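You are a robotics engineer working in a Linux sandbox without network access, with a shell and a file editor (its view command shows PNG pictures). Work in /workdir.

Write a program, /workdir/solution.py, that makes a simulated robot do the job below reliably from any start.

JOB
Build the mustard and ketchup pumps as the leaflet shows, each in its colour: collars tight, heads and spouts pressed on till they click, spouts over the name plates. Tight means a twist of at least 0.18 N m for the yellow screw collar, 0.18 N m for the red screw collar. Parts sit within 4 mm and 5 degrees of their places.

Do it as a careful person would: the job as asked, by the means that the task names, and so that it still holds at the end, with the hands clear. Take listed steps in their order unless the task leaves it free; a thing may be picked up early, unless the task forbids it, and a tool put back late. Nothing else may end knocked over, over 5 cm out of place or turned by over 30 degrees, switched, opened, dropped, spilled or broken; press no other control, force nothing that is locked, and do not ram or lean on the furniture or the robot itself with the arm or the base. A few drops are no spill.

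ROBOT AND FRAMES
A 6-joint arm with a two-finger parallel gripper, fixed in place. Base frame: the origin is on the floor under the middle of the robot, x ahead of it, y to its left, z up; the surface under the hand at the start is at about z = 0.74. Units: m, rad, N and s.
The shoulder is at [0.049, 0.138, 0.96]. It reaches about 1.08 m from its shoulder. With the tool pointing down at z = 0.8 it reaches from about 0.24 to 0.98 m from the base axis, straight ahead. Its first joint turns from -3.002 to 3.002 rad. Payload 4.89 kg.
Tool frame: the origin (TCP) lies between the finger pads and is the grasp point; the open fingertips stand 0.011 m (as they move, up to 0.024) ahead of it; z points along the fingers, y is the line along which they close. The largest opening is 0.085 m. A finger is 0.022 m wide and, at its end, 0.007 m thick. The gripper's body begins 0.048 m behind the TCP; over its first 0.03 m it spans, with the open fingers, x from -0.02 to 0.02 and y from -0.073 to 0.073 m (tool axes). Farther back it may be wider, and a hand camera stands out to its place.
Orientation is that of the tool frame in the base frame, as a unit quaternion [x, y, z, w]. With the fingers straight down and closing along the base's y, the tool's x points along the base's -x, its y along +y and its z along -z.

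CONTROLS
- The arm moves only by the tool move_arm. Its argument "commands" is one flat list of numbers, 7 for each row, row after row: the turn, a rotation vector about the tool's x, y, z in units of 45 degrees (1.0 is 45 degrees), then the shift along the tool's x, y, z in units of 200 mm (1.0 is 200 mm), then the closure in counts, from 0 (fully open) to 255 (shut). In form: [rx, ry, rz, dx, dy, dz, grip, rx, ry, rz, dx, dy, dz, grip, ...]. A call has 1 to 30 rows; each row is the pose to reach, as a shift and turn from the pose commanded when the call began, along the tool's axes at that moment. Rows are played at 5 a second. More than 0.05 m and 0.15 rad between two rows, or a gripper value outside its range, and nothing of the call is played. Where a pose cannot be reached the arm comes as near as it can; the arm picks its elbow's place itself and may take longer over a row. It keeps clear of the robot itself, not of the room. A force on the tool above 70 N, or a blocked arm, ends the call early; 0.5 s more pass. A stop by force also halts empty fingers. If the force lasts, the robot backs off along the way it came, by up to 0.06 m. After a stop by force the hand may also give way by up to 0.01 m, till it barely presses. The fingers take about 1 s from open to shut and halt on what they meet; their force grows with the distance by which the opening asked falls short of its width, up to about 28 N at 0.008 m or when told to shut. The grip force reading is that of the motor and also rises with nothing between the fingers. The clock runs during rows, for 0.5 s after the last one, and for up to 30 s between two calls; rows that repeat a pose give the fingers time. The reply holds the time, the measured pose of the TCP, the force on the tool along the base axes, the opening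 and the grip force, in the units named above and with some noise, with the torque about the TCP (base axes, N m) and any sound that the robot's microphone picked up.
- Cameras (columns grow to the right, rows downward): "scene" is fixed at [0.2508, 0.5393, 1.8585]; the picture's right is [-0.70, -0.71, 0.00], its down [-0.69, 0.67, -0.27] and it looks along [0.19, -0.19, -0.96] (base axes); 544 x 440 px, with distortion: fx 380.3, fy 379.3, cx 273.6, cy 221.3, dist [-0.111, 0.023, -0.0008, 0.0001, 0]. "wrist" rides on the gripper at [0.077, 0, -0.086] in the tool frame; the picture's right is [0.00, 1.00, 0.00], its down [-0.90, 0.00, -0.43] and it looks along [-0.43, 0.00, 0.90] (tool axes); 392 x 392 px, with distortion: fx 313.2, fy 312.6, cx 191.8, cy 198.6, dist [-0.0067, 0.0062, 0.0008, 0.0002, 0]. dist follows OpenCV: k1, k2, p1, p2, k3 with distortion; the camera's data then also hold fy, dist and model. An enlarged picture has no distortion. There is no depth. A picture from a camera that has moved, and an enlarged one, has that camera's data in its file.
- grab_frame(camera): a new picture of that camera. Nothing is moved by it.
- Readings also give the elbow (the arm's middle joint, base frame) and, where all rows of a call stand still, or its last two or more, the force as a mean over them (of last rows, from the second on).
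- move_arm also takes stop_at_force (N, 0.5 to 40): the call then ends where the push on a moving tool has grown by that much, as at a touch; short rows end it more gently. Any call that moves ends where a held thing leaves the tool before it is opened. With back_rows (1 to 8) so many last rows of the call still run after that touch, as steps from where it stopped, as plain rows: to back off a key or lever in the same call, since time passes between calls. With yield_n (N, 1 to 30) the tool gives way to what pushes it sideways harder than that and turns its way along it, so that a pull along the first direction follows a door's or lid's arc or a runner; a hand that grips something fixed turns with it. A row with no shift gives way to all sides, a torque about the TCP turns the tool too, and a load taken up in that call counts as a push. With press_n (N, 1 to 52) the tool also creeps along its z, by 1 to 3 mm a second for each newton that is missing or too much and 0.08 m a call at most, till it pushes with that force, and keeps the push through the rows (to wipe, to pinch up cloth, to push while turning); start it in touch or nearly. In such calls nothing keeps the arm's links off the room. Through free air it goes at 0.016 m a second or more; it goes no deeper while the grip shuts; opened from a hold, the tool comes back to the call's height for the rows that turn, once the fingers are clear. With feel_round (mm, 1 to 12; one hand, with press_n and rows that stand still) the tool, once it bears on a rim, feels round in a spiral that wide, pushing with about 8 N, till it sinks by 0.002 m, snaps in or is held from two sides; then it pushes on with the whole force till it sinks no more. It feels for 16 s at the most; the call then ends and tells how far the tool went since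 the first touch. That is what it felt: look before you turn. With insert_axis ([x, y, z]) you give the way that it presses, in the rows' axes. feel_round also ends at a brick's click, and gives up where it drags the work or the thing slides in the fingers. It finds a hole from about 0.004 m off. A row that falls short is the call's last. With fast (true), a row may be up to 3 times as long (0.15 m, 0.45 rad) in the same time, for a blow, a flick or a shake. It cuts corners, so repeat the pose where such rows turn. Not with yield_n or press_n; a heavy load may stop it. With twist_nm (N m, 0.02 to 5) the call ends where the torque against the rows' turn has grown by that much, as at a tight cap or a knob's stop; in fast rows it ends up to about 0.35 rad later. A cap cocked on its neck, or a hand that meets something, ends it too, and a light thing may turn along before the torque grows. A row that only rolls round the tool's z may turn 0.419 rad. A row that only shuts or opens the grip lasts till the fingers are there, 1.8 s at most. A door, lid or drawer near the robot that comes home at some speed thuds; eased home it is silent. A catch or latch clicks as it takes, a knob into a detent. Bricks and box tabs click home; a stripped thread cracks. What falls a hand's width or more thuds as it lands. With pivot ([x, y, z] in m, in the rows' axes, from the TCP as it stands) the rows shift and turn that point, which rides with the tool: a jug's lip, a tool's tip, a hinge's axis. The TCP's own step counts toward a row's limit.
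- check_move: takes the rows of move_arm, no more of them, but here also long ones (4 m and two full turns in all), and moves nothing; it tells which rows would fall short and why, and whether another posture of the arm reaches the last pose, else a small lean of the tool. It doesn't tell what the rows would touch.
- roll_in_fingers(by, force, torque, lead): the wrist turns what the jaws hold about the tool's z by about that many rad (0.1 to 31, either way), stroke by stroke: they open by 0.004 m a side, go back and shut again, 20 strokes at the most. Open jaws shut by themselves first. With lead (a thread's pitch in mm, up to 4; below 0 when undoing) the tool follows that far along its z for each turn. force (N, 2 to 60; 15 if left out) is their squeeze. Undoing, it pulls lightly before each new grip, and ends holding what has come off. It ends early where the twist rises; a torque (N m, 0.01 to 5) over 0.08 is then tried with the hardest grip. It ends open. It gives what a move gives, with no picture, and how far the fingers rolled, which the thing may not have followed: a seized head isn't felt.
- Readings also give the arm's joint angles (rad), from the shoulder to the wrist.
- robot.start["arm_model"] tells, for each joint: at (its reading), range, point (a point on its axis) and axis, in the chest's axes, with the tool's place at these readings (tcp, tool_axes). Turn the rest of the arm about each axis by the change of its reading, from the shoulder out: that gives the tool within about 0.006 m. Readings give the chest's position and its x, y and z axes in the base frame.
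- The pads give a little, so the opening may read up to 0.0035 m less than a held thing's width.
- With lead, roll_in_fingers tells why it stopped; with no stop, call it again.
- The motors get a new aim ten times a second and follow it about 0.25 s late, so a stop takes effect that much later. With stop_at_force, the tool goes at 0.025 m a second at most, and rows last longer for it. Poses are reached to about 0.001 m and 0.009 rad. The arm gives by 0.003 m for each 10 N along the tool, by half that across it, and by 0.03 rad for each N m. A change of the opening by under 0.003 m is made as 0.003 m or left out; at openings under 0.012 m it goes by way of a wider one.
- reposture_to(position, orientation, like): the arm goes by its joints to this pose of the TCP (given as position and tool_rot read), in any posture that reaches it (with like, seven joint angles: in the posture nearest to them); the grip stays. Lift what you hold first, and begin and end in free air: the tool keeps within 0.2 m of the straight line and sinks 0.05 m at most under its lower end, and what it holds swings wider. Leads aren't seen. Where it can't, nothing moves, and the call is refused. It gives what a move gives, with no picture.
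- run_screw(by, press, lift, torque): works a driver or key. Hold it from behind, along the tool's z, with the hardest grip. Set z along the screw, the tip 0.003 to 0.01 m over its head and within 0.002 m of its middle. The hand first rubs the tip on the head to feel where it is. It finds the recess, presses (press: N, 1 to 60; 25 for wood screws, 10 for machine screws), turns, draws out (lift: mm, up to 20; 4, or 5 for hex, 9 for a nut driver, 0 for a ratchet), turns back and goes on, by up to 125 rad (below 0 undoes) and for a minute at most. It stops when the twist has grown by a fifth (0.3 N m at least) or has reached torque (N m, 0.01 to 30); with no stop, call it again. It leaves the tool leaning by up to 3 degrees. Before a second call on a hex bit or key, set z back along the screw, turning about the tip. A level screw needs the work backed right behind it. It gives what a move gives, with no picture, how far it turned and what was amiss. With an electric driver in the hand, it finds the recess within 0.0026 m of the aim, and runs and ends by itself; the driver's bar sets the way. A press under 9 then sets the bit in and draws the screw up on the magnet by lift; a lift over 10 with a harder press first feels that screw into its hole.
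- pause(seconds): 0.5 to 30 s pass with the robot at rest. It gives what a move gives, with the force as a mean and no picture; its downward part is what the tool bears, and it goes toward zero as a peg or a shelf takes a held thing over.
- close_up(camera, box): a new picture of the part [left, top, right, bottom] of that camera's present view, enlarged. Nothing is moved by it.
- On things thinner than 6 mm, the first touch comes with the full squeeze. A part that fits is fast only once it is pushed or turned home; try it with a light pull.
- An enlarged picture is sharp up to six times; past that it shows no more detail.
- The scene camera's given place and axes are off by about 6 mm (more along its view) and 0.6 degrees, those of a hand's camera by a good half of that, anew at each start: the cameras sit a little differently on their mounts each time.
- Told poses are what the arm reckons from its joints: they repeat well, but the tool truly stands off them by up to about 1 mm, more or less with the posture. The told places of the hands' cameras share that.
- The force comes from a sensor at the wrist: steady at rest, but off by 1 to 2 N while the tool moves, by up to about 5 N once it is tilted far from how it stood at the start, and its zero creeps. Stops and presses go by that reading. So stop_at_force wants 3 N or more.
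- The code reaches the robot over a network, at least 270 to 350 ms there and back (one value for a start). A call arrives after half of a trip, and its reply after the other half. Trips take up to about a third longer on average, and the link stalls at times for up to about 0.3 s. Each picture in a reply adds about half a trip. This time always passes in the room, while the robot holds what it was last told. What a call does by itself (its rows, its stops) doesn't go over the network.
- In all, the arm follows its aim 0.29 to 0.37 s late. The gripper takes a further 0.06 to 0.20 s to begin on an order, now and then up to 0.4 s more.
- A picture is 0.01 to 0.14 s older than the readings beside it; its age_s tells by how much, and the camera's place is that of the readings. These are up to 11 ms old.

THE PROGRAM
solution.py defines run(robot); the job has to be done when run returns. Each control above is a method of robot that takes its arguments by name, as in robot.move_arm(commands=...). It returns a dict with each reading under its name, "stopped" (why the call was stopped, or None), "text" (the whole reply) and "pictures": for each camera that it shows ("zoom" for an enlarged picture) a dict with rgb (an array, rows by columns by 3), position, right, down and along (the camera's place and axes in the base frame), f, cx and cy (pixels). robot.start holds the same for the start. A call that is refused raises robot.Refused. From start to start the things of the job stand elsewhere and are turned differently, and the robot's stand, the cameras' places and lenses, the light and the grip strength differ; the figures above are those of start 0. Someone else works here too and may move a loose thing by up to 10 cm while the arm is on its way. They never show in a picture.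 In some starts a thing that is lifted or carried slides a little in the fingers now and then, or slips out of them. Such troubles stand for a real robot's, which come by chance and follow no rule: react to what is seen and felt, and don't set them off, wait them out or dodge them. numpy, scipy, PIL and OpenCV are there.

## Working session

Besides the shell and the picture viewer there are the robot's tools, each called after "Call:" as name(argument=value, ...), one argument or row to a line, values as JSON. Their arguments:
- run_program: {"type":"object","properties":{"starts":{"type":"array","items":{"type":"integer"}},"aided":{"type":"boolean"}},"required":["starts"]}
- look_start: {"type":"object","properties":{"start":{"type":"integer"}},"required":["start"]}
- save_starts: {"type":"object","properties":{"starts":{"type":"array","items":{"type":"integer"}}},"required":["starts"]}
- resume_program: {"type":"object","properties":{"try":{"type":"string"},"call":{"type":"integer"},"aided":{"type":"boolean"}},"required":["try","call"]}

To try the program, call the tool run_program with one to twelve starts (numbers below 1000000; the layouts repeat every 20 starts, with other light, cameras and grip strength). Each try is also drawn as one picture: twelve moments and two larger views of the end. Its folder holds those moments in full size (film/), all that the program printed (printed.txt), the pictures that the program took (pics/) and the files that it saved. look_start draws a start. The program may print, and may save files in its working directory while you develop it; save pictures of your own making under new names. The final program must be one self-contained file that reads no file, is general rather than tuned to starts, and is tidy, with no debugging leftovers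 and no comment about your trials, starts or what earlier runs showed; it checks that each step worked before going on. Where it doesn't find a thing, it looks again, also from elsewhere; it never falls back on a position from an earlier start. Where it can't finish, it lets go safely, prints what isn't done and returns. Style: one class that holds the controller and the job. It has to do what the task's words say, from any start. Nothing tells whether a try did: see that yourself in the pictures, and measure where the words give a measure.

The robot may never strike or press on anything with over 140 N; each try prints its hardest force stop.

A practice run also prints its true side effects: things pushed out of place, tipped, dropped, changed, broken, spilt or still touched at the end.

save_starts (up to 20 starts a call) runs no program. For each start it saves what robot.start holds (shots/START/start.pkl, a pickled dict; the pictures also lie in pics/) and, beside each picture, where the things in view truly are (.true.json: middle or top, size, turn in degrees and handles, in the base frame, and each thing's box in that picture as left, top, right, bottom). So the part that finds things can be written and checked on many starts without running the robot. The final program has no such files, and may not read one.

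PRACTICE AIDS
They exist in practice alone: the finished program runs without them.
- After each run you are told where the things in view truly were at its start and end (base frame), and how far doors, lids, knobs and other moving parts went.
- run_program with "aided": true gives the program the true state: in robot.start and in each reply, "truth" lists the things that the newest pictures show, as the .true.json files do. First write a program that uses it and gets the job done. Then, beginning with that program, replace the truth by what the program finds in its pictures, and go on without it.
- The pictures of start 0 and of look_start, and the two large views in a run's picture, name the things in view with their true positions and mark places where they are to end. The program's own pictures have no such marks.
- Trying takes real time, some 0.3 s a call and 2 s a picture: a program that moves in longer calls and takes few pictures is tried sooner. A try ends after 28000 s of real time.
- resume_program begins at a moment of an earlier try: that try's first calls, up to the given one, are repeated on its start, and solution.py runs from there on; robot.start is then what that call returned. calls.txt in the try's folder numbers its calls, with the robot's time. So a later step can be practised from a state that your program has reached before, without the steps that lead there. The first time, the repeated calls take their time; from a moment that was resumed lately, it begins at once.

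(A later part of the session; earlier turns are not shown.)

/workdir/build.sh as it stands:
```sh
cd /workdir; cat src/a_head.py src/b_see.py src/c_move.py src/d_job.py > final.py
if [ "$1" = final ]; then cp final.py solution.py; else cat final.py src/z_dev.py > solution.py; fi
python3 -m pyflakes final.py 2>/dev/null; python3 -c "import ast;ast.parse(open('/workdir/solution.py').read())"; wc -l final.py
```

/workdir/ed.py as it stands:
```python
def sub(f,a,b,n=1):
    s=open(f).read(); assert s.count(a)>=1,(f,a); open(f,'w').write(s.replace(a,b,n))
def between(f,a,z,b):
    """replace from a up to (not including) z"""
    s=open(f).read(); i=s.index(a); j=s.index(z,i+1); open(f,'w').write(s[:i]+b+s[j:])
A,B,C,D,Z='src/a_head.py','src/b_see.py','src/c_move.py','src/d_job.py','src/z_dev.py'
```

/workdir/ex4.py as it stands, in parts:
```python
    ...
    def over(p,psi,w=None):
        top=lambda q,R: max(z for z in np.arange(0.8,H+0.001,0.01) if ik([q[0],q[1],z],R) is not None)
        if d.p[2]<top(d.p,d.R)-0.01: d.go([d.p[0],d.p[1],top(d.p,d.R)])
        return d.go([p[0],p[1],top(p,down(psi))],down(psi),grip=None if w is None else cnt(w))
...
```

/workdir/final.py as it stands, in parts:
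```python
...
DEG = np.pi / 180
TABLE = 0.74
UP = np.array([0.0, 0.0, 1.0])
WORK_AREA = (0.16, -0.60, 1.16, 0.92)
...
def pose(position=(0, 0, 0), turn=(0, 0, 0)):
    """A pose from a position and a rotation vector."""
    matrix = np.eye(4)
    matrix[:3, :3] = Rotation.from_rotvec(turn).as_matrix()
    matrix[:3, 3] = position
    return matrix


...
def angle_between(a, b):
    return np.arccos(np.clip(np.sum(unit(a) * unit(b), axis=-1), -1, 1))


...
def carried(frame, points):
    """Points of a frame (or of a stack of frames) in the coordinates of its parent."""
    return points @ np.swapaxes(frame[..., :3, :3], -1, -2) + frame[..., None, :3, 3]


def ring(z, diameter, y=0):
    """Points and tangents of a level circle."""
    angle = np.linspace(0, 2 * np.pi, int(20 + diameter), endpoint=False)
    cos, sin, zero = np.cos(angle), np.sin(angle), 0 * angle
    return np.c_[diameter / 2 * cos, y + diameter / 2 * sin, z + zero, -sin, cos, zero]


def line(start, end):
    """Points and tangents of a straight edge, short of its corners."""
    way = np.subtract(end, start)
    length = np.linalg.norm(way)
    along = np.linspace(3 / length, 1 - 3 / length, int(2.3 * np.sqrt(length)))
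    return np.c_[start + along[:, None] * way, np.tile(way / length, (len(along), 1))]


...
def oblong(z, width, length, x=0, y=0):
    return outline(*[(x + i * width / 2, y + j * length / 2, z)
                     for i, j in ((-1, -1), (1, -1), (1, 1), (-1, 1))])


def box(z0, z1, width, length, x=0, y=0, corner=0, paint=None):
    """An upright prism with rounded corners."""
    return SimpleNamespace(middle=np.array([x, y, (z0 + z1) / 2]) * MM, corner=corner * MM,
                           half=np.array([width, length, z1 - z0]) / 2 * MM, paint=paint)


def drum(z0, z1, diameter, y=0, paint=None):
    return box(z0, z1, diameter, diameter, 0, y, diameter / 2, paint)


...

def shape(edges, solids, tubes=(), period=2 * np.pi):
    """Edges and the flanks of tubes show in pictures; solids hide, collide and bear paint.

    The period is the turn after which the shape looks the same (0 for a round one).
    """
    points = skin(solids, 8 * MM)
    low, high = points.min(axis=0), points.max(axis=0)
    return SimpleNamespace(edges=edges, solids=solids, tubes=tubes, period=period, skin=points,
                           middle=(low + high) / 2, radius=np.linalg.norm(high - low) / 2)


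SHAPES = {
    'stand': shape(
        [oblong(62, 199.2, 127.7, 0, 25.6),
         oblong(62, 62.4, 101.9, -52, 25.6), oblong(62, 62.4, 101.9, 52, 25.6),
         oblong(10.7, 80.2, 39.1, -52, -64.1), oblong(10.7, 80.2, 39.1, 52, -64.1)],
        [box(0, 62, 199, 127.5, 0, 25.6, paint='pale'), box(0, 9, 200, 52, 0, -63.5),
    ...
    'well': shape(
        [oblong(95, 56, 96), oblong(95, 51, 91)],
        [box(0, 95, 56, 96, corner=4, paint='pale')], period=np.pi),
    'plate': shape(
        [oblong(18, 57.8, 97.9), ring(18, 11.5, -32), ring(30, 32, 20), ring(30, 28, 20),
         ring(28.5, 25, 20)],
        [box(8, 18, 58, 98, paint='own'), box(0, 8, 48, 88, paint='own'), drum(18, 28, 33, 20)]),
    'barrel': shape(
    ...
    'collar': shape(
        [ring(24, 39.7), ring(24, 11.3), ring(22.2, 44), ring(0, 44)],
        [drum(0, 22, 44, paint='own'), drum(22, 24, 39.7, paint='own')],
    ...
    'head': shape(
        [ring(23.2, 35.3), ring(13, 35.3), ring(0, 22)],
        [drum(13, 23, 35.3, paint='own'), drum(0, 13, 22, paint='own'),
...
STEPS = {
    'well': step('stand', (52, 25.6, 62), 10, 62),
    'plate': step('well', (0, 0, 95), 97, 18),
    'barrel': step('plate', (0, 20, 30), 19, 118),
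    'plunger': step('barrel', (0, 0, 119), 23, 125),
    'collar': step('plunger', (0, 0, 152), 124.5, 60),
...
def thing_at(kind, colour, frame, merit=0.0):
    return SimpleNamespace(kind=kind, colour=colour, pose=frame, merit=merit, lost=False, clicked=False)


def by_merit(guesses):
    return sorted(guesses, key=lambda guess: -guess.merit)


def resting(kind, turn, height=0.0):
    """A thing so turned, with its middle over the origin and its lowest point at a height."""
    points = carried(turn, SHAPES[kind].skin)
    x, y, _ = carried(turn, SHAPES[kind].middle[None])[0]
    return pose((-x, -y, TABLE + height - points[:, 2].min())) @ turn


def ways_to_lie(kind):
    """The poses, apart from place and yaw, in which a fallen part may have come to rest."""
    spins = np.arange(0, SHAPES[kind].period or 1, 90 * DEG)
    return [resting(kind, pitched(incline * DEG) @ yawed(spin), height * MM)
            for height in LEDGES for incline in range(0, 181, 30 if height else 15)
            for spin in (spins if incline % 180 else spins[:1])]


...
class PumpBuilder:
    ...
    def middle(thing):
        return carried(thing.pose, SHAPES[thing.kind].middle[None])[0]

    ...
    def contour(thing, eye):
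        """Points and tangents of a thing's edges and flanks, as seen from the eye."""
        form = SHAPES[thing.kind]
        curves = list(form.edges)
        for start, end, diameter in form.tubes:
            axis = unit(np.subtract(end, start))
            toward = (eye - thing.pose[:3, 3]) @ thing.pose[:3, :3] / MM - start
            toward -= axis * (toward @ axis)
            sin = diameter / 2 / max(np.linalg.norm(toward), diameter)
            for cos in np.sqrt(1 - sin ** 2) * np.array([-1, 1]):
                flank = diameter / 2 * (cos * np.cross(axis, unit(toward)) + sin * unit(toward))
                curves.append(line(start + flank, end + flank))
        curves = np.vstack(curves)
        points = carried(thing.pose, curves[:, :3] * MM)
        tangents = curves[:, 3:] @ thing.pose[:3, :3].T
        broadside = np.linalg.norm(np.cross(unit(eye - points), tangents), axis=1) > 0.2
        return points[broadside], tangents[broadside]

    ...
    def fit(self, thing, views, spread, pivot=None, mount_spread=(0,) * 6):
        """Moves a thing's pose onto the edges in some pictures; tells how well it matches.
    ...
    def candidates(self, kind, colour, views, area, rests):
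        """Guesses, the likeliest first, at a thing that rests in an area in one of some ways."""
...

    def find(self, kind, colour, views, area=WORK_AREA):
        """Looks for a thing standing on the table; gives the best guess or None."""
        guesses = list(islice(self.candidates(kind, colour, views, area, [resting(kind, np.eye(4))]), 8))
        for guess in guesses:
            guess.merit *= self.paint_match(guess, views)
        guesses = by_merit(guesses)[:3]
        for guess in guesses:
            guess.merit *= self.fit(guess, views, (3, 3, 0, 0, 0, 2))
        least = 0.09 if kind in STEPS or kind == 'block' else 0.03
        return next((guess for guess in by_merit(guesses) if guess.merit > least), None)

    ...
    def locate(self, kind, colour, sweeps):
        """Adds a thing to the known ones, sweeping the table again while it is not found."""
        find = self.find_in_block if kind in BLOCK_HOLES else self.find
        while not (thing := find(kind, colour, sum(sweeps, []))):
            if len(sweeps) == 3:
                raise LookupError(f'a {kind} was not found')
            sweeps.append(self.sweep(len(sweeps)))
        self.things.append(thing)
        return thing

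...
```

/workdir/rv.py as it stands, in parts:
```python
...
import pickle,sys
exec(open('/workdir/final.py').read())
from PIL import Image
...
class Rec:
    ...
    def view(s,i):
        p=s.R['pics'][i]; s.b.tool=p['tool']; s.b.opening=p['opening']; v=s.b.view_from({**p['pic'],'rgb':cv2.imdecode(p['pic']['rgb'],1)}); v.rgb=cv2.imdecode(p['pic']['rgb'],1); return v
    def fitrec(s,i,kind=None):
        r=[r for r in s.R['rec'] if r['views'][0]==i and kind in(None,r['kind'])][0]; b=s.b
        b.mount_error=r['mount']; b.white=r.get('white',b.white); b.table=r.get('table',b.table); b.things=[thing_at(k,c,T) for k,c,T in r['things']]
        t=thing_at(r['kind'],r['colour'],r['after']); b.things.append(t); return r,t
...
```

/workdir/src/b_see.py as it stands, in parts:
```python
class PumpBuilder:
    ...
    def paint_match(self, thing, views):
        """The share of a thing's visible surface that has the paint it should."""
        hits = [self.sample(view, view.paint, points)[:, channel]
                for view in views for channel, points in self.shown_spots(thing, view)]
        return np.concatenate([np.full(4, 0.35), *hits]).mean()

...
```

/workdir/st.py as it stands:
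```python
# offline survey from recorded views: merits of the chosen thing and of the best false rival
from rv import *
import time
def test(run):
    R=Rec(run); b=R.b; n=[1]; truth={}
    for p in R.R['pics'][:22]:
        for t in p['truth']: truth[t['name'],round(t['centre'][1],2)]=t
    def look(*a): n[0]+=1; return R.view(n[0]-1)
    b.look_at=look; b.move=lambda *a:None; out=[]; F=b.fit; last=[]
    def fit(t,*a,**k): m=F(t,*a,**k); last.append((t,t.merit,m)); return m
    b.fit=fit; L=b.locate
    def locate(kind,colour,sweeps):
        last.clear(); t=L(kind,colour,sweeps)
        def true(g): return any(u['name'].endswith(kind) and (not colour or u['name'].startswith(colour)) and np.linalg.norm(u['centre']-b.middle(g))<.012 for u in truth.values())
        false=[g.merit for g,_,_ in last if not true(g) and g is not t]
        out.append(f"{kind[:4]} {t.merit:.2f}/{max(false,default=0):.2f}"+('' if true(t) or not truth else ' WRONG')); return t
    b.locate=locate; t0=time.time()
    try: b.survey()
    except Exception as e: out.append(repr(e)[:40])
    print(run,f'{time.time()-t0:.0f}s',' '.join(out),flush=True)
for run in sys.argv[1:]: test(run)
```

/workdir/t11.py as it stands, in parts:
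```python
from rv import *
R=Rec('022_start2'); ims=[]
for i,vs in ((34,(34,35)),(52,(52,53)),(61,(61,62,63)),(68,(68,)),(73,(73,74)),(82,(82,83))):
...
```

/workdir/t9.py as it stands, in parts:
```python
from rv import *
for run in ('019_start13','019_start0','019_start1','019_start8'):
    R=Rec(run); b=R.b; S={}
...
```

View /workdir/v/under.png

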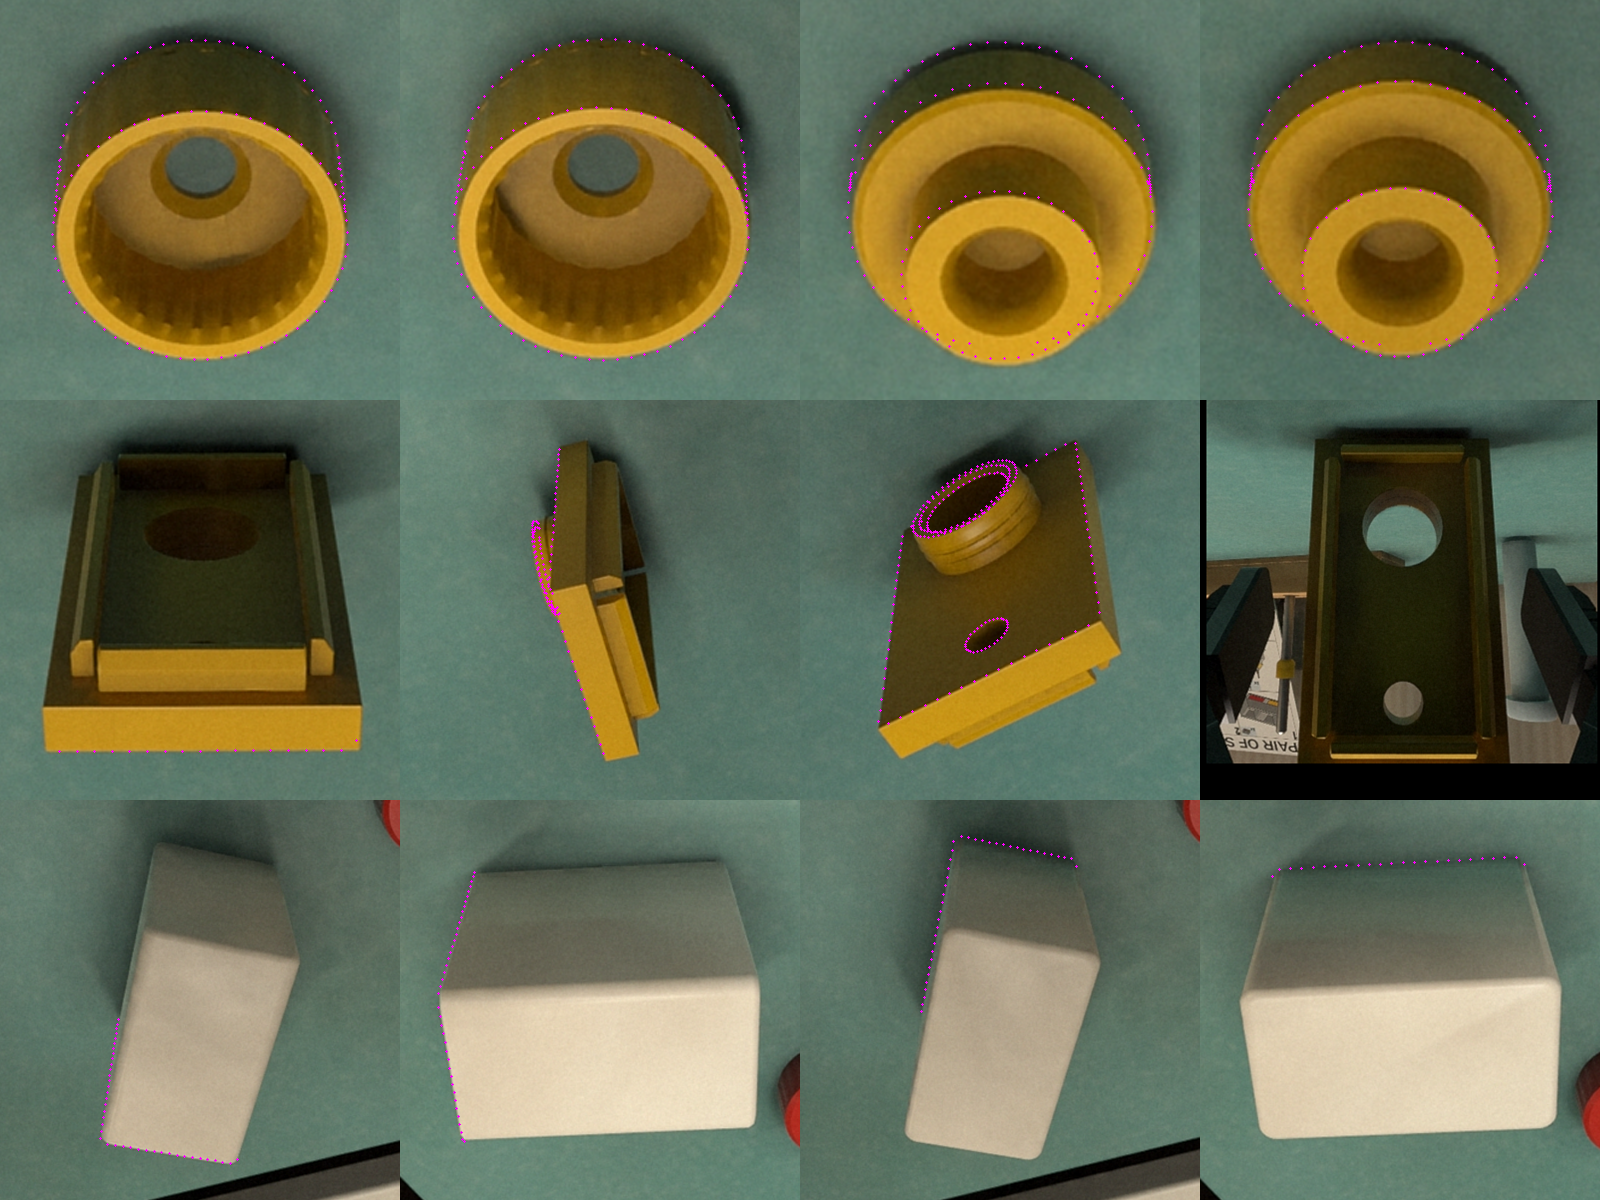

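```bash
cd /workdir && cp final.py final_a.py && cat > e4.py <<'E'
from ed import *
sub(A,"""        [oblong(95, 56, 96), oblong(95, 51, 91)],
""","""        [oblong(95, 56, 96), oblong(95, 51, 91), oblong(0.8, 54.6, 94.6),
         *(line((x, y, 0), (x, y, 95)) for x in (-27.2, 27.2) for y in (-47.2, 47.2))],
""")
sub(A,"""         ring(28.5, 25, 20)],
        [box(8, 18, 58, 98, paint='own'), box(0, 8, 48, 88, paint='own'), drum(18, 28, 33, 20)]),""",
"""         ring(28.5, 25, 20), oblong(8, 57.8, 97.9), ring(8, 11.5, -32), ring(8, 25, 20)],
        [box(8, 18, 58, 98, paint='own'), box(0, 8, 4, 88, -22), box(0, 8, 4, 88, 22),
         drum(18, 28, 33, 20)]),""")
sub(A,"ring(22.2, 44), ring(0, 44)]","ring(22.2, 44), ring(0, 44), ring(0, 38)]")
sub(A,"ring(13, 35.3), ring(0, 22)]","ring(13, 35.3), ring(0, 22), ring(0, 14.3)]")
E
python3 e4.py; sh build.sh; cat > t12.py <<'E'
# refit recorded single-view fits with a given program version: match and truth error by kind
import sys
src=open('rv.py').read().replace('/workdir/final.py',sys.argv[1]); exec(src)
S={}
for run in ('019_start0','019_start1','019_start8','019_start13','022_start2'):
    R=Rec(run); b=R.b
    for r in R.R['rec']:
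        if r['kind'] not in ('well','plate') or len(r['views'])>1 or (r['match']<.4 and r['match']>0): continue
        _,t=R.fitrec(r['views'][0],r['kind']); t.pose=r['before']; v=R.view(r['views'][0])
        m=b.fit(t,[v],r['spread'],r['pivot']); c=b.middle(t)
        U=[u for u in R.R['pics'][r['views'][0]]['truth'] if u['name'].endswith(t.kind)]
        if U: S.setdefault((t.kind,t.pose[2,2]>.9),[]).append([m,*(1000*min((c-u['centre'] for u in U),key=np.linalg.norm)),np.linalg.norm(t.pose[:3,3]-r['after'][:3,3])*1000])
for k,a in S.items(): a=np.array(a); print(k,len(a),'match min/med',a[:,0].min().round(2),np.median(a[:,0]).round(2),'rms',np.sqrt((a[:,1:4]**2).mean(0)),'max',np.abs(a[:,1:4]).max(0),'change max',a[:,4].max().round(1))
E
python3 t12.py final_a.py & python3 t12.py final.py > o.txt; wait; cat o.txt; python3 st.py 021_start2 019_start8 &  python3 st.py 021_start5 019_start13 > o.txt; wait; cat o.txt
```

```text
1286 final.py
('well', np.True_) 35 match min/med 0.57 0.76 rms [0.75 0.97 0.4 ] max [1.8  2.19 0.81] change max 0.0
('plate', np.True_) 41 match min/med 0.46 0.65 rms [0.98 0.97 1.1 ] max [2.21 2.12 2.55] change max 0.0
('plate', np.False_) 5 match min/med 0.0 0.0 rms [1.67 0.69 0.79] max [1.83 0.87 0.91] change max 0.0
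('well', np.False_) 3 match min/med 0.92 0.93 rms [0.27 0.24 0.65] max [0.38 0.37 0.7 ] change max 0.0
('well', np.True_) 35 match min/med 0.4 0.7 rms [0.75 1.11 0.42] max [1.94 2.86 1.05] change max 2.3
('plate', np.True_) 41 match min/med 0.46 0.64 rms [0.98 0.94 1.08] max [2.19 1.76 1.93] change max 2.5
('plate', np.False_) 5 match min/med 0.64 0.68 rms [0.69 0.28 0.9 ] max [1.13 0.52 1.17] change max 2.6
('well', np.False_) 3 match min/med 0.58 0.74 rms [0.95 0.58 0.74] max [1.26 0.67 0.83] change max 1.6
021_start2 77s stan 0.20/0.00 leaf 0.29/0.09 bloc 0.30/0.02 bloc 0.30/0.02 well 0.47/0.06 well 0.37/0.06 barr 0.14/0.04 barr 0.12/0.04 plat 0.21/0.03 plat 0.34/0.05 coll 0.37/0.05 coll 0.33/0.05 head 0.40/0.00 head 0.41/0.00 plun 0.52/0.00 plun 0.62/0.00 spou 0.54/0.44 spou 0.74/0.59
019_start8 74s stan 0.20/0.01 leaf 0.25/0.15 bloc 0.31/0.09 bloc 0.27/0.06 well 0.39/0.04 well 0.34/0.04 barr 0.25/0.06 barr 0.20/0.06 plat 0.20/0.03 plat 0.42/0.05 coll 0.44/0.04 coll 0.27/0.04 head 0.43/0.00 head 0.51/0.00 plun 0.67/0.00 plun 0.64/0.00 spou 0.70/0.54 spou 0.77/0.63
021_start5 76s stan 0.25/0.00 leaf 0.37/0.15 bloc 0.39/0.04 bloc 0.31/0.04 well 0.33/0.07 well 0.29/0.07 barr 0.19/0.04 barr 0.15/0.04 plat 0.33/0.04 plat 0.41/0.06 coll 0.45/0.04 coll 0.48/0.04 head 0.48/0.00 head 0.58/0.00 plun 0.45/0.00 plun 0.61/0.00 spou 0.64/0.45 spou 0.76/0.58
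019_start13 75s stan 0.31/0.00 leaf 0.27/0.06 bloc 0.39/0.02 bloc 0.35/0.01 well 0.44/0.04 well 0.42/0.04 barr 0.26/0.04 barr 0.14/0.04 plat 0.45/0.08 plat 0.43/0.06 coll 0.35/0.04 coll 0.41/0.05 head 0.47/0.00 head 0.62/0.03 plun 0.68/0.00 plun 0.63/0.00 spou 0.71/0.57 spou 0.79/0.57
```

```bash
cd /workdir && cat > e5.py <<'E'
from ed import *
sub(A,"""        [oblong(95, 56, 96), oblong(95, 51, 91), oblong(0.8, 54.6, 94.6),
         *(line((x, y, 0), (x, y, 95)) for x in (-27.2, 27.2) for y in (-47.2, 47.2))],
        [box(0, 95, 56, 96, corner=4, paint='pale')], period=np.pi),""",
"""        [oblong(95, 56, 96), oblong(95, 51, 91)],
        [box(0, 95, 56, 96, corner=4, paint='pale')], period=np.pi,
        soft_edges=[oblong(0.8, 54.6, 94.6),
                    *(line((x, y, 0), (x, y, 95)) for x in (-27.2, 27.2) for y in (-47.2, 47.2))]),""")
sub(A,"def shape(edges, solids, tubes=(), period=2 * np.pi):","def shape(edges, solids, tubes=(), period=2 * np.pi, soft_edges=()):")
sub(A,"""    The period is the turn after which the shape looks the same (0 for a round one).
""","""    The period is the turn after which the shape looks the same (0 for a round one). Soft edges
    are less exact, and used only when the thing has tipped over.
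""")
sub(A,"""    return SimpleNamespace(edges=edges, solids=solids, tubes=tubes, period=period, skin=points,
                           middle=(low + high) / 2, radius=np.linalg.norm(high - low) / 2)""",
"""    return SimpleNamespace(edges=edges, soft_edges=soft_edges, solids=solids, tubes=tubes,
                           period=period, skin=points, middle=(low + high) / 2,
                           radius=np.linalg.norm(high - low) / 2)""")
sub(B,"        curves = list(form.edges)\n","        curves = [*form.edges, *(form.soft_edges if thing.pose[2, 2] < 0.98 else ())]\n")
sub(B,"""        least = 0.09 if kind in STEPS or kind == 'block' else 0.03
        return next((guess for guess in by_merit(guesses) if guess.merit > least), None)""",
"""        return next(iter(by_merit(guesses)), None)""")
sub(B,"def find(self, kind, colour, views, area=WORK_AREA):","def find(self, kind, colour, views):")
sub(B,"self.candidates(kind, colour, views, area, [resting(kind, np.eye(4))]), 8))","self.candidates(kind, colour, views, WORK_AREA, [resting(kind, np.eye(4))]), 8))")
sub(D,"while not (thing := find(kind, colour, sum(sweeps, []))):","while not (thing := find(kind, colour, sum(sweeps, []))) or thing.merit < 0.1 / len(sweeps):")
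E
python3 e5.py; sh build.sh; cat final.py src/z_dev.py ex8.py > solution.py
```

```text
1288 final.py
```

Call:
run_program(
  starts=[2,3,5,6],
  aided=true,
)

```text
start 2: the program ran to its end; ended at 961 s after 378 calls; force stops 0; side effects: none; picture: runs/023_start2/film.png
truly, at the start (base frame, m): pump stand middle [0.657, 0.209, 0.771], turned 91.0 degrees; sauce well middle [0.397, 0.224, 0.787], turned -168.0 degrees; yellow pump plate middle [0.443, 0.617, 0.755], turned -100.0 degrees; pump barrel middle [0.6, 0.663, 0.799], turned 77.0 degrees; yellow plunger middle [0.665, 0.445, 0.822], turned -85.0 degrees; sauce well middle [0.309, 0.044, 0.787], turned 105.0 degrees; red pump plate middle [0.548, -0.023, 0.755], turned -46.0 degrees; pump barrel middle [0.598, -0.142, 0.799], turned 74.0 degrees; red plunger middle [0.705, -0.06, 0.822], turned -67.0 degrees; yellow screw collar middle [0.83, 0.491, 0.752], turned 126.0 degrees; yellow pump head middle [0.494, 0.431, 0.753], turned -94.0 degrees; yellow spout middle [0.634, 0.523, 0.788], turned -85.0 degrees; red screw collar middle [0.576, -0.22, 0.752], turned -178.0 degrees; red pump head middle [0.499, 0.147, 0.753], turned 26.0 degrees; red spout middle [0.713, -0.144, 0.788], turned -67.0 degrees; drying block middle [0.665, 0.445, 0.757], turned -85.0 degrees
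truly, at the end (base frame, m): pump stand middle [0.657, 0.209, 0.771], turned 91.0 degrees; sauce well middle [0.631, 0.157, 0.797], turned 90.0 degrees; yellow pump plate middle [0.373, 0.59, 0.755], turned 27.0 degrees; pump barrel middle [0.6, 0.663, 0.799], turned 77.0 degrees; yellow plunger middle [0.665, 0.445, 0.822], turned -85.0 degrees; sauce well middle [0.63, 0.261, 0.797], turned 90.0 degrees; red pump plate middle [0.548, -0.023, 0.755], turned -46.0 degrees; pump barrel middle [0.598, -0.142, 0.799], turned 74.0 degrees; red plunger middle [0.705, -0.06, 0.822], turned -67.0 degrees; yellow screw collar middle [0.83, 0.491, 0.752], turned 126.0 degrees; yellow pump head middle [0.494, 0.431, 0.753], turned -94.0 degrees; yellow spout middle [0.634, 0.523, 0.788], turned -85.0 degrees; red screw collar middle [0.576, -0.22, 0.752], turned -178.0 degrees; red pump head middle [0.499, 0.147, 0.753], turned 26.0 degrees; red spout middle [0.713, -0.144, 0.788], turned -67.0 degrees
yellow plate: the plate was lost: dropped on purpose
yellow plate: the plate is not where it was expected
Stopped: the yellow plate could not be fitted. Not done: yellow plate, red plate, yellow barrel, red barrel, yellow plunger, red plunger, yellow collar, red collar, yellow head, red head, yellow spout, red spout.

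start 3: the program ran to its end; ended at 1086 s after 428 calls; force stops 0; side effects: none; picture: runs/023_start3/film.png
truly, at the start (base frame, m): pump stand middle [0.699, 0.201, 0.771], turned -151.0 degrees; sauce well middle [0.551, 0.388, 0.787], turned -110.0 degrees; yellow pump plate middle [0.62, 0.485, 0.755], turned -101.0 degrees; pump barrel middle [0.825, 0.574, 0.799], turned -155.0 degrees; yellow plunger middle [0.736, 0.491, 0.822], turned -85.0 degrees; sauce well middle [0.493, 0.045, 0.787], turned 34.0 degrees; red pump plate middle [0.688, -0.051, 0.755], turned 0.0 degrees; pump barrel middle [0.55, -0.236, 0.799], turned 145.0 degrees; red plunger middle [0.779, -0.111, 0.822], turned -87.0 degrees; yellow screw collar middle [0.661, 0.662, 0.752], turned 150.0 degrees; yellow pump head middle [0.496, 0.165, 0.753], turned 162.0 degrees; yellow spout middle [0.705, 0.569, 0.788], turned -85.0 degrees; red screw collar middle [0.539, -0.116, 0.752], turned -2.0 degrees; red pump head middle [0.403, 0.019, 0.753], turned 9.0 degrees; red spout middle [0.759, -0.192, 0.788], turned -87.0 degrees
truly, at the end (base frame, m): pump stand middle [0.699, 0.201, 0.771], turned -151.0 degrees; sauce well middle [0.755, 0.204, 0.797], turned -151.0 degrees; yellow pump plate middle [0.45, 0.376, 0.755], turned 130.0 degrees; pump barrel middle [0.825, 0.574, 0.799], turned -155.0 degrees; yellow plunger middle [0.736, 0.491, 0.822], turned -85.0 degrees; sauce well middle [0.665, 0.154, 0.797], turned 29.0 degrees; red pump plate middle [0.688, -0.051, 0.755], turned 0.0 degrees; pump barrel middle [0.55, -0.236, 0.799], turned 145.0 degrees; red plunger middle [0.779, -0.111, 0.822], turned -87.0 degrees; yellow screw collar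 middle [0.661, 0.662, 0.752], turned 150.0 degrees; yellow pump head middle [0.496, 0.165, 0.753], turned 162.0 degrees; yellow spout middle [0.705, 0.569, 0.788], turned -85.0 degrees; red screw collar middle [0.539, -0.116, 0.752], turned -2.0 degrees; red pump head middle [0.402, 0.018, 0.753], turned 9.0 degrees; red spout middle [0.759, -0.192, 0.788], turned -87.0 degrees
yellow well: the well was lost: dropped on purpose
red well: the well was lost: dropped on purpose
yellow plate: the plate is not where it was expected
yellow plate: the arm did not get there (None)
Stopped: the yellow plate could not be fitted. Not done: yellow plate, red plate, yellow barrel, red barrel, yellow plunger, red plunger, yellow collar, red collar, yellow head, red head, yellow spout, red spout.

start 5: the program ran to its end; ended at 1085 s after 442 calls; force stops 0; side effects: none; picture: runs/023_start5/film.png
truly, at the start (base frame, m): pump stand middle [0.473, 0.299, 0.771], turned -19.0 degrees; sauce well middle [0.607, 0.654, 0.787], turned 124.0 degrees; yellow pump plate middle [0.387, 0.573, 0.755], turned 36.0 degrees; pump barrel middle [0.625, 0.117, 0.799], turned 105.0 degrees; yellow plunger middle [0.734, 0.437, 0.822], turned -94.0 degrees; sauce well middle [0.676, 0.217, 0.787], turned 10.0 degrees; red pump plate middle [0.375, -0.066, 0.755], turned 70.0 degrees; pump barrel middle [0.493, 0.066, 0.799], turned 11.0 degrees; red plunger middle [0.733, -0.047, 0.822], turned -93.0 degrees; yellow screw collar middle [0.606, 0.532, 0.752], turned -27.0 degrees; yellow pump head middle [0.483, 0.519, 0.753], turned -29.0 degrees; yellow spout middle [0.715, 0.518, 0.788], turned -94.0 degrees; red pump head middle [0.528, -0.058, 0.753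], turned -58.0 degrees; red spout middle [0.704, -0.125, 0.788], turned -93.0 degrees; drying block middle [0.733, -0.047, 0.757], turned -93.0 degrees
truly, at the end (base frame, m): pump stand middle [0.473, 0.299, 0.771], turned -19.0 degrees; sauce well middle [0.433, 0.34, 0.797], turned 161.0 degrees; yellow pump plate middle [0.433, 0.34, 0.852], turned -18.0 degrees; pump barrel middle [0.625, 0.117, 0.799], turned 105.0 degrees; yellow plunger middle [0.734, 0.437, 0.822], turned -94.0 degrees; sauce well middle [0.531, 0.306, 0.797], turned -19.0 degrees; red pump plate middle [0.568, -0.293, 0.754], turned 107.0 degrees; pump barrel middle [0.493, 0.066, 0.799], turned 11.0 degrees; red plunger middle [0.733, -0.047, 0.822], turned -93.0 degrees; yellow screw collar middle [0.606, 0.532, 0.752], turned -27.0 degrees; yellow pump head middle [0.483, 0.519, 0.753], turned -29.0 degrees; yellow spout middle [0.715, 0.518, 0.788], turned -94.0 degrees; red screw collar middle [0.449, -0.248, 0.752], turned 49.0 degrees; red pump head middle [0.528, -0.058, 0.753], turned -58.0 degrees; red spout middle [0.704, -0.125, 0.788], turned -93.0 degrees
red well: the well is not where it was expected
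red plate: the plate was lost: dropped on purpose
Stopped: the red plate could not be fitted. Not done: red plate, yellow barrel, red barrel, yellow plunger, red plunger, yellow collar, red collar, yellow head, red head, yellow spout, red spout.

start 6: the program ran to its end; ended at 1062 s after 415 calls; force stops 0; side effects: none; picture: runs/023_start6/film.png
truly, at the start (base frame, m): pump stand middle [0.611, 0.298, 0.771], turned 2.0 degrees; sauce well middle [0.453, 0.714, 0.787], turned -95.0 degrees; yellow pump plate middle [0.614, 0.763, 0.755], turned 103.0 degrees; pump barrel middle [0.634, 0.432, 0.799], turned -110.0 degrees; yellow plunger middle [0.748, 0.533, 0.822], turned -101.0 degrees; sauce well middle [0.614, 0.094, 0.787], turned 15.0 degrees; red pump plate middle [0.608, -0.043, 0.755], turned 28.0 degrees; pump barrel middle [0.411, -0.031, 0.799], turned -178.0 degrees; red plunger middle [0.754, -0.006, 0.822], turned -71.0 degrees; yellow screw collar middle [0.633, 0.564, 0.752], turned -55.0 degrees; yellow pump head middle [0.55, 0.587, 0.753], turned -9.0 degrees; yellow spout middle [0.74, 0.616, 0.788], turned -101.0 degrees; red screw collar middle [0.444, 0.2, 0.752], turned 43.0 degrees; red spout middle [0.756, -0.09, 0.788], turned -71.0 degrees; drying block middle [0.754, -0.006, 0.757], turned -71.0 degrees
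truly, at the end (base frame, m): pump stand middle [0.611, 0.298, 0.771], turned 2.0 degrees; sauce well middle [0.559, 0.321, 0.797], turned 2.0 degrees; yellow pump plate middle [0.377, 0.635, 0.754], turned 173.0 degrees; pump barrel middle [0.634, 0.432, 0.799], turned -110.0 degrees; yellow plunger middle [0.748, 0.533, 0.822], turned -101.0 degrees; sauce well middle [0.662, 0.325, 0.797], turned 2.0 degrees; red pump plate middle [0.608, -0.043, 0.755], turned 28.0 degrees; pump barrel middle [0.411, -0.031, 0.799], turned -178.0 degrees; red plunger middle [0.754, -0.006, 0.822], turned -71.0 degrees; yellow screw collar middle [0.633, 0.564, 0.752], turned -55.0 degrees; yellow pump head middle [0.55, 0.587, 0.753], turned -9.0 degrees; yellow spout middle [0.74, 0.616, 0.788], turned -101.0 degrees; red screw collar middle [0.444, 0.2, 0.752], turned 43.0 degrees; red pump head middle [0.48, -0.137, 0.753], turned 62.0 degrees; red spout middle [0.756, -0.09, 0.788], turned -71.0 degrees
yellow well: the well was lost: dropped on purpose
yellow plate: the plate was lost: dropped on purpose
yellow plate: the plate is not where it was expected
yellow plate: the plate is not where it was expected
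Stopped: the yellow plate could not be fitted. Not done: yellow plate, red plate, yellow barrel, red barrel, yellow plunger, red plunger, yellow collar, red collar, yellow head, red head, yellow spout, red spout.
```

```bash
cd /workdir; for s in 2 3 5 6; do echo == $s; grep -E "weigh [0-9]+ (plate|well)|search_at|NOTE shift|set_down|TROUBLE|out of reach" runs/023_start$s/log.txt | cut -c1-260 | head -$([ $s = 2 ] && echo 12 || echo 9); done
```

```text
== 2
[127 262s 347r] TROUBLE RuntimeError: the plate was lost: dropped on purpose
[138 281s 420r]  weigh 17 plate v32 0.67/0.67 at [439, 729, 752] inc 179; 0.67/0.67 at [439, 729, 753] inc 180; 0.67/0.67 at [439, 729, 752] inc 180; 0.63/0.63 at [440, 729, 760] inc 171 truth_err [ 0.39 -1.68 -2.51] yaw -180.0 tilt 179.3/0
[147 324s 442r]  weigh 6 plate v35 0.71/0.71 at [439, 730, 753] inc 180; 0.71/0.71 at [439, 730, 753] inc 180; 0.71/0.71 at [439, 730, 753] inc 180; 0.58/0.58 at [439, 730, 754] inc 1 truth_err [ 0.18 -1.36 -2.41] yaw 179.9 tilt 179.8/0
[147 324s 442r] NOTE search_at plate [0.43 0.69 0.74] True 0.22/0.00 at [439, 730, 753] inc 180 truth_err [ 0.18 -1.36 -2.41] yaw 179.9 tilt 179.8/0
[147 324s 445r] NOTE shift plate
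[160 354s 471r]  set_down [0.38 0.65 0.78]
[175 384s 545r]  weigh 17 plate v41 0.76/0.76 at [400, 616, 755] inc 166; 0.76/0.76 at [400, 616, 755] inc 166; 0.76/0.76 at [400, 616, 755] inc 167; 0.76/0.76 at [400, 616, 755] inc 167 truth_err [ 0.23 -2.15  0.82] yaw -0.4 tilt 166.4/167
[184 427s 577r]  weigh 6 plate v44 0.62/0.62 at [400, 616, 756] inc 167; 0.62/0.62 at [400, 616, 756] inc 167; 0.62/0.62 at [400, 616, 756] inc 167; 0.62/0.62 at [400, 616, 756] inc 167 truth_err [ 0.15 -1.81  1.6 ] yaw -0.4 tilt 167.3/167
[184 427s 577r] NOTE search_at plate [0.38 0.66 0.74] True 0.22/0.00 at [400, 616, 756] inc 167 truth_err [ 0.15 -1.81  1.6 ] yaw -0.4 tilt 167.3/167
[184 427s 579r] NOTE shift plate
[198 461s 607r]  set_down [0.37 0.62 0.78]
[214 496s 714r]  weigh 17 plate v50 0.70/0.70 at [365, 616, 753] inc 179; 0.70/0.70 at [365, 616, 753] inc 179; 0.70/0.70 at [365, 616, 753] inc 178; 0.70/0.70 at [365, 616, 753] inc 179 truth_err [-0.42 -1.64 -2.08] yaw 179.6 tilt 178.6/0
== 3
[81 181s 258r] TROUBLE RuntimeError: the well was lost: dropped on purpose
[91 197s 302r]  weigh 17 well v24 0.64/0.64 at [584, 366, 787] inc 1; 0.64/0.64 at [583, 366, 787] inc 1; 0.63/0.63 at [583, 364, 787] inc 2; 0.62/0.62 at [584, 368, 787] inc 4 truth_err [-0.34  1.88  0.21] yaw -0.2 tilt 1.0/0
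[100 240s 344r]  weigh 6 well v27 0.65/0.65 at [583, 365, 788] inc 0; 0.65/0.65 at [583, 365, 788] inc 1; 0.65/0.65 at [583, 365, 788] inc 0; 0.65/0.65 at [583, 365, 788] inc 0 truth_err [-0.71  1.26  0.98] yaw -0.1 tilt 0.5/0
[100 240s 344r] NOTE search_at well [0.6  0.43 0.74] True 0.39/0.00 at [584, 365, 788] inc 0 truth_err [-0.32  1.46  0.5 ] yaw -0.2 tilt 0.0/0
[137 312s 406r] TROUBLE RuntimeError: the well was lost: dropped on purpose
[147 329s 452r]  weigh 16 well v36 0.67/0.67 at [457, 27, 790] inc 94; 0.65/0.65 at [455, 28, 787] inc 0; 0.65/0.65 at [455, 28, 787] inc 1; 0.64/0.64 at [455, 29, 787] inc 1 truth_err [ 1.02 -0.3   2.87] yaw -0.9 tilt 93.7/0
[156 373s 489r]  weigh 6 well v39 0.71/0.71 at [455, 28, 788] inc 1; 0.71/0.71 at [456, 28, 788] inc 1; 0.71/0.71 at [456, 28, 788] inc 1; 0.71/0.71 at [456, 29, 788] inc 1 truth_err [-0.51  1.47  0.6 ] yaw 0.1 tilt 0.7/0
[156 373s 490r] NOTE search_at well [0.46 0.04 0.74] True 0.36/0.00 at [456, 29, 788] inc 0 truth_err [-0.05  1.5   0.5 ] yaw -0.1 tilt 0.0/0
[186 436s 552r] TROUBLE RuntimeError: the plate is not where it was expected
== 5
[99 210s 284r] TROUBLE RuntimeError: the well is not where it was expected
[109 227s 324r]  weigh 16 well v27 0.74/0.74 at [680, 129, 787] inc 1; 0.73/0.73 at [679, 128, 787] inc 3; 0.72/0.72 at [681, 129, 787] inc 1; 0.68/0.68 at [681, 131, 786] inc 3 truth_err [-1.57  0.5   0.29] yaw 0.4 tilt 1.3/0
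[118 263s 353r]  weigh 6 well v30 0.69/0.69 at [681, 129, 788] inc 1; 0.69/0.69 at [681, 128, 788] inc 1; 0.69/0.69 at [681, 128, 788] inc 1; 0.68/0.68 at [681, 128, 788] inc 1 truth_err [-1.28  0.52  0.77] yaw 0.5 tilt 1.1/0
[118 263s 354r] NOTE search_at well [0.67 0.22 0.74] True 0.34/0.00 at [682, 129, 788] inc 0 truth_err [-0.35  0.56  0.5 ] yaw 0.5 tilt 0.0/0
[181 373s 444r] TROUBLE RuntimeError: the plate was lost: dropped on purpose
[192 390s 513r]  weigh 16 plate v43 0.67/0.67 at [370, -34, 753] inc 180; 0.67/0.67 at [370, -34, 753] inc 179; 0.67/0.67 at [370, -34, 753] inc 179; 0.67/0.67 at [370, -34, 753] inc 178 truth_err [-0.96  0.19 -1.73] yaw 180.0 tilt 179.7/0
[201 433s 544r]  weigh 6 plate v46 0.67/0.67 at [370, -34, 753] inc 180; 0.67/0.67 at [370, -34, 753] inc 180; 0.67/0.67 at [370, -34, 753] inc 180; 0.67/0.67 at [370, -34, 753] inc 180 truth_err [-0.88  0.22 -1.93] yaw 180.0 tilt 179.6/0
[201 433s 544r] NOTE search_at plate [ 0.38 -0.04  0.74] True 0.44/0.00 at [370, -34, 753] inc 180 truth_err [-0.88  0.22 -1.93] yaw 180.0 tilt 179.6/0
[201 433s 546r] NOTE shift plate
== 6
[81 185s 257r] TROUBLE RuntimeError: the well was lost: dropped on purpose
[95 207s 302r]  weigh 17 well v24 0.66/0.66 at [456, 736, 781] inc 179; 0.65/0.65 at [456, 734, 788] inc 0; 0.65/0.65 at [457, 734, 788] inc 1; 0.65/0.65 at [456, 733, 788] inc 2 truth_err [ 0.84  0.95 -6.07] yaw 0.3 tilt 179.3/0
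[105 249s 340r]  weigh 6 well v27 0.63/0.63 at [456, 735, 788] inc 1; 0.63/0.63 at [456, 735, 788] inc 0; 0.63/0.63 at [456, 735, 788] inc 0; 0.63/0.63 at [456, 735, 788] inc 1 truth_err [ 0.78 -0.32  0.93] yaw 0.2 tilt 0.6/0
[105 249s 340r] NOTE search_at well [0.47 0.73 0.74] True 0.30/0.00 at [456, 735, 788] inc 0 truth_err [1.2  0.03 0.5 ] yaw 0.1 tilt 0.0/0
[166 364s 432r] TROUBLE RuntimeError: the plate was lost: dropped on purpose
[180 386s 513r]  weigh 17 plate v40 0.59/0.59 at [598, 695, 753] inc 179; 0.59/0.59 at [598, 695, 753] inc 180; 0.59/0.59 at [598, 695, 753] inc 179; 0.59/0.59 at [598, 695, 753] inc 179 truth_err [ 2.22 -0.83 -2.12] yaw -179.9 tilt 179.4/0
[190 430s 548r]  weigh 6 plate v43 0.67/0.67 at [598, 696, 753] inc 180; 0.67/0.67 at [598, 696, 753] inc 180; 0.67/0.67 at [598, 696, 753] inc 180; 0.67/0.67 at [598, 696, 753] inc 180 truth_err [ 1.79 -0.29 -2.26] yaw -179.9 tilt 179.8/0
[190 430s 548r] NOTE search_at plate [0.6  0.69 0.74] True 0.34/0.00 at [598, 696, 753] inc 180 truth_err [ 1.79 -0.29 -2.26] yaw -179.9 tilt 179.8/0
[190 430s 549r] NOTE shift plate
```

```bash
cd /workdir
cat > t13.py <<'E'
# rival orientations at the true place, on recorded close views: count of edge points and their mean match
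from rv import *
def cases():
    for run in sys.argv[1:]:
        R=Rec(run); b=R.b
        recs=[r for r in R.R['rec'] if ('search' in r and len(r['views'])>=6) or ('022' in run and len(r['views'])==3)]
        for r in recs[:5 if '023' in run else 9]:
            b.mount_error=r['mount']; b.white=r['white']; b.things=[thing_at(k,c,T) for k,c,T in r['things']]; b.table=np.float32([[.2,-.6],[1.1,-.6],[1.1,.9],[.2,.9]])
            ids=r['views']; wide,close=(ids[:3],ids[3:6]) if 'search' in r else ([ids[0]+3+k for k in range(3)],ids)
            t=thing_at(r['kind'],r['colour'],r['after']); U=[u for i in wide for u in R.R['pics'][i]['truth'] if u['name'].endswith(t.kind)]
            u=min(U,key=lambda u:np.linalg.norm(u['centre']-b.middle(t)))
            yield run,R,b,t,u,[R.view(i) for i in wide],[R.view(i) for i in close]
if __name__=='__main__':
  for run,R,b,t,u,wide,close in cases():
    c=np.array(u['centre']); rests=[r for r in ways_to_lie(t.kind) if carried(r,SHAPES[t.kind].skin)[:,2].min()<TABLE+.01]
    G=list(b.candidates(t.kind,t.colour,wide,(*(c[:2]-.03),*(c[:2]+.03)),rests)); out=[]
    A=b.align; N=[0]
    def align(s,*a): N[0]=len(s); return A(s,*a)
    b.align=align
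    for lo,hi in ((0,20),(50,130),(150,181)):
        H=[g for g in G if lo<=angle_between(g.pose[:3,2],UP)/DEG<hi][:3]; res=[]
        for g in H:
            sc=g.merit; b.fit(g,wide,(3,3,4,5,5,5),pose(b.middle(g))); m=b.fit(g,close,(2,2,2,4,4,4),pose(b.middle(g)))
            res.append((m,N[0],angle_between(g.pose[:3,2],UP)/DEG,(carried(g.pose,SHAPES[g.kind].skin)[:,2].min()-TABLE)*1000,sc,b.paint_match(g,close)))
        out.append('m %.2f n %3d inc %3.0f low %4.1f sc %.2f p %.2f'%max(res) if res else '-')
    del b.align
    print(run[-6:],t.kind,'true',u['tilt'],' | '.join(out),flush=True)
E
python3 t13.py 022_start2 023_start6 > o.txt & python3 t13.py 023_start2 023_start3 023_start5; wait; cat o.txt
```

```text
start2 plate true 0 m 0.58 n 857 inc   1 low -0.5 sc 0.78 p 0.89 | m 0.28 n 714 inc 102 low -14.3 sc 0.42 p 0.57 | m 0.71 n 558 inc 180 low -1.5 sc 0.78 p 0.85
start2 plate true 167 m 0.40 n 866 inc  13 low -5.9 sc 0.70 p 0.84 | m 0.27 n 512 inc 128 low -16.6 sc 0.50 p 0.74 | m 0.62 n 558 inc 167 low  0.8 sc 0.70 p 0.81
start2 plate true 0 m 0.61 n 879 inc   1 low -0.6 sc 0.77 p 0.87 | m 0.29 n 626 inc 112 low -2.5 sc 0.42 p 0.64 | m 0.73 n 579 inc 180 low -1.4 sc 0.76 p 0.83
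start2 plate true 167 m 0.44 n 862 inc  13 low -6.4 sc 0.75 p 0.90 | m 0.22 n 772 inc  88 low  6.0 sc 0.50 p 0.59 | m 0.61 n 558 inc 167 low  0.3 sc 0.70 p 0.87
start2 plate true 0 m 0.52 n 879 inc   1 low -0.5 sc 0.83 p 0.92 | m 0.24 n 558 inc 125 low -13.5 sc 0.53 p 0.74 | m 0.64 n 579 inc 180 low -1.5 sc 0.78 p 0.88
start3 well true 0 m 0.65 n 456 inc   1 low -0.0 sc 0.51 p 0.94 | m 0.40 n 560 inc  90 low -1.1 sc 0.77 p 0.96 | m 0.48 n 544 inc 179 low  1.7 sc 0.81 p 0.82
start3 well true 0 m 0.71 n 456 inc   1 low -0.5 sc 0.75 p 0.95 | m 0.39 n 551 inc  92 low -2.8 sc 0.41 p 0.91 | m 0.46 n 513 inc 179 low  1.4 sc 0.42 p 0.83
start3 plate true 0 m 0.58 n 840 inc   1 low -0.4 sc 0.78 p 0.92 | m 0.23 n 539 inc 137 low -4.9 sc 0.46 p 0.83 | m 0.68 n 541 inc 180 low -1.4 sc 0.76 p 0.88
start3 plate true 167 m 0.42 n 862 inc  13 low -6.1 sc 0.70 p 0.91 | m 0.29 n 513 inc 125 low -15.5 sc 0.43 p 0.79 | m 0.62 n 561 inc 167 low  0.5 sc 0.78 p 0.88
start3 plate true 0 m 0.57 n 862 inc   1 low -0.2 sc 0.77 p 0.89 | m 0.23 n 579 inc 110 low -2.1 sc 0.37 p 0.68 | m 0.65 n 563 inc 180 low -1.4 sc 0.75 p 0.88
start5 well true 0 m 0.69 n 456 inc   1 low -0.3 sc 0.73 p 0.88 | m 0.41 n 526 inc  89 low -0.1 sc 0.72 p 0.84 | m 0.46 n 458 inc 179 low  1.1 sc 0.81 p 0.83
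start5 plate true 0 m 0.61 n 862 inc   1 low -0.2 sc 0.79 p 0.85 | m 0.25 n 600 inc 117 low -6.7 sc 0.42 p 0.75 | m 0.67 n 563 inc 180 low -0.9 sc 0.75 p 0.79
start5 plate true 167 m 0.40 n 879 inc  13 low -5.9 sc 0.63 p 0.84 | m 0.31 n 577 inc 128 low -16.1 sc 0.44 p 0.72 | m 0.57 n 577 inc 167 low  0.6 sc 0.67 p 0.80
start5 plate true 0 m 0.59 n 879 inc   1 low -0.1 sc 0.77 p 0.86 | m 0.23 n 527 inc 119 low -7.7 sc 0.44 p 0.72 | m 0.69 n 579 inc 180 low -0.8 sc 0.74 p 0.82
start5 plate true 167 m 0.43 n 862 inc  13 low -6.0 sc 0.72 p 0.84 | m 0.27 n 572 inc 128 low -13.1 sc 0.42 p 0.71 | m 0.62 n 560 inc 167 low  0.8 sc 0.76 p 0.80
start2 collar true 90 m 0.26 n 623 inc  13 low -0.7 sc 0.41 p 0.68 | m 0.65 n 589 inc  90 low -0.2 sc 0.46 p 0.93 | m 0.26 n 532 inc 160 low -0.1 sc 0.50 p 0.68
start2 collar true 180 m 0.30 n 621 inc   5 low -6.6 sc 0.67 p 0.88 | m 0.28 n 574 inc 115 low -8.8 sc 0.42 p 0.84 | m 0.55 n 525 inc 179 low -0.2 sc 0.67 p 0.82
start2 head true 90 m 0.32 n 310 inc  16 low -2.0 sc 0.53 p 0.70 | m 0.74 n 396 inc  90 low  0.2 sc 0.34 p 0.84 | m 0.32 n 502 inc 168 low  2.5 sc 0.33 p 0.71
start2 head true 180 m 0.51 n 323 inc   2 low -10.1 sc 0.77 p 0.89 | m 0.34 n 340 inc  51 low -8.8 sc 0.49 p 0.88 | m 0.60 n 517 inc 180 low  0.5 sc 0.74 p 0.88
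start2 plate true 90 m 0.14 n 836 inc  15 low -0.4 sc 0.08 p 0.33 | m 0.53 n 646 inc  90 low  0.4 sc 0.59 p 0.77 | m 0.19 n 508 inc 144 low -13.3 sc 0.10 p 0.43
start2 well true 90 m 0.35 n 456 inc   3 low -0.2 sc 0.90 p 0.80 | m 0.53 n 517 inc  90 low -0.0 sc 0.91 p 0.80 | m 0.51 n 465 inc 180 low  0.7 sc 0.92 p 0.77
start2 well true 180 m 0.38 n 456 inc   1 low -1.6 sc 0.59 p 0.77 | m 0.41 n 519 inc  90 low -1.5 sc 0.91 p 0.74 | m 0.48 n 464 inc 179 low  0.1 sc 0.43 p 0.72
start6 well true 0 m 0.63 n 456 inc   0 low -0.1 sc 0.71 p 0.79 | m 0.36 n 560 inc  90 low  0.2 sc 0.42 p 0.76 | m 0.42 n 522 inc 179 low -0.4 sc 0.75 p 0.79
start6 plate true 0 m 0.58 n 879 inc   1 low -0.1 sc 0.75 p 0.94 | m 0.22 n 733 inc  94 low -12.8 sc 0.38 p 0.53 | m 0.67 n 579 inc 180 low -1.4 sc 0.76 p 0.91
start6 plate true 167 m 0.44 n 862 inc  13 low -6.1 sc 0.75 p 0.87 | m 0.25 n 729 inc 105 low -4.2 sc 0.51 p 0.59 | m 0.65 n 558 inc 167 low  0.5 sc 0.80 p 0.86
start6 plate true 0 m 0.51 n 879 inc   0 low  0.9 sc 0.83 p 0.87 | m 0.20 n 717 inc 102 low -5.9 sc 0.49 p 0.65 | m 0.63 n 579 inc 180 low -1.3 sc 0.80 p 0.89
start6 plate true 167 m 0.35 n 879 inc  13 low -6.1 sc 0.74 p 0.85 | m 0.25 n 716 inc  90 low  1.4 sc 0.45 p 0.58 | m 0.58 n 568 inc 167 low  0.2 sc 0.69 p 0.82
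```

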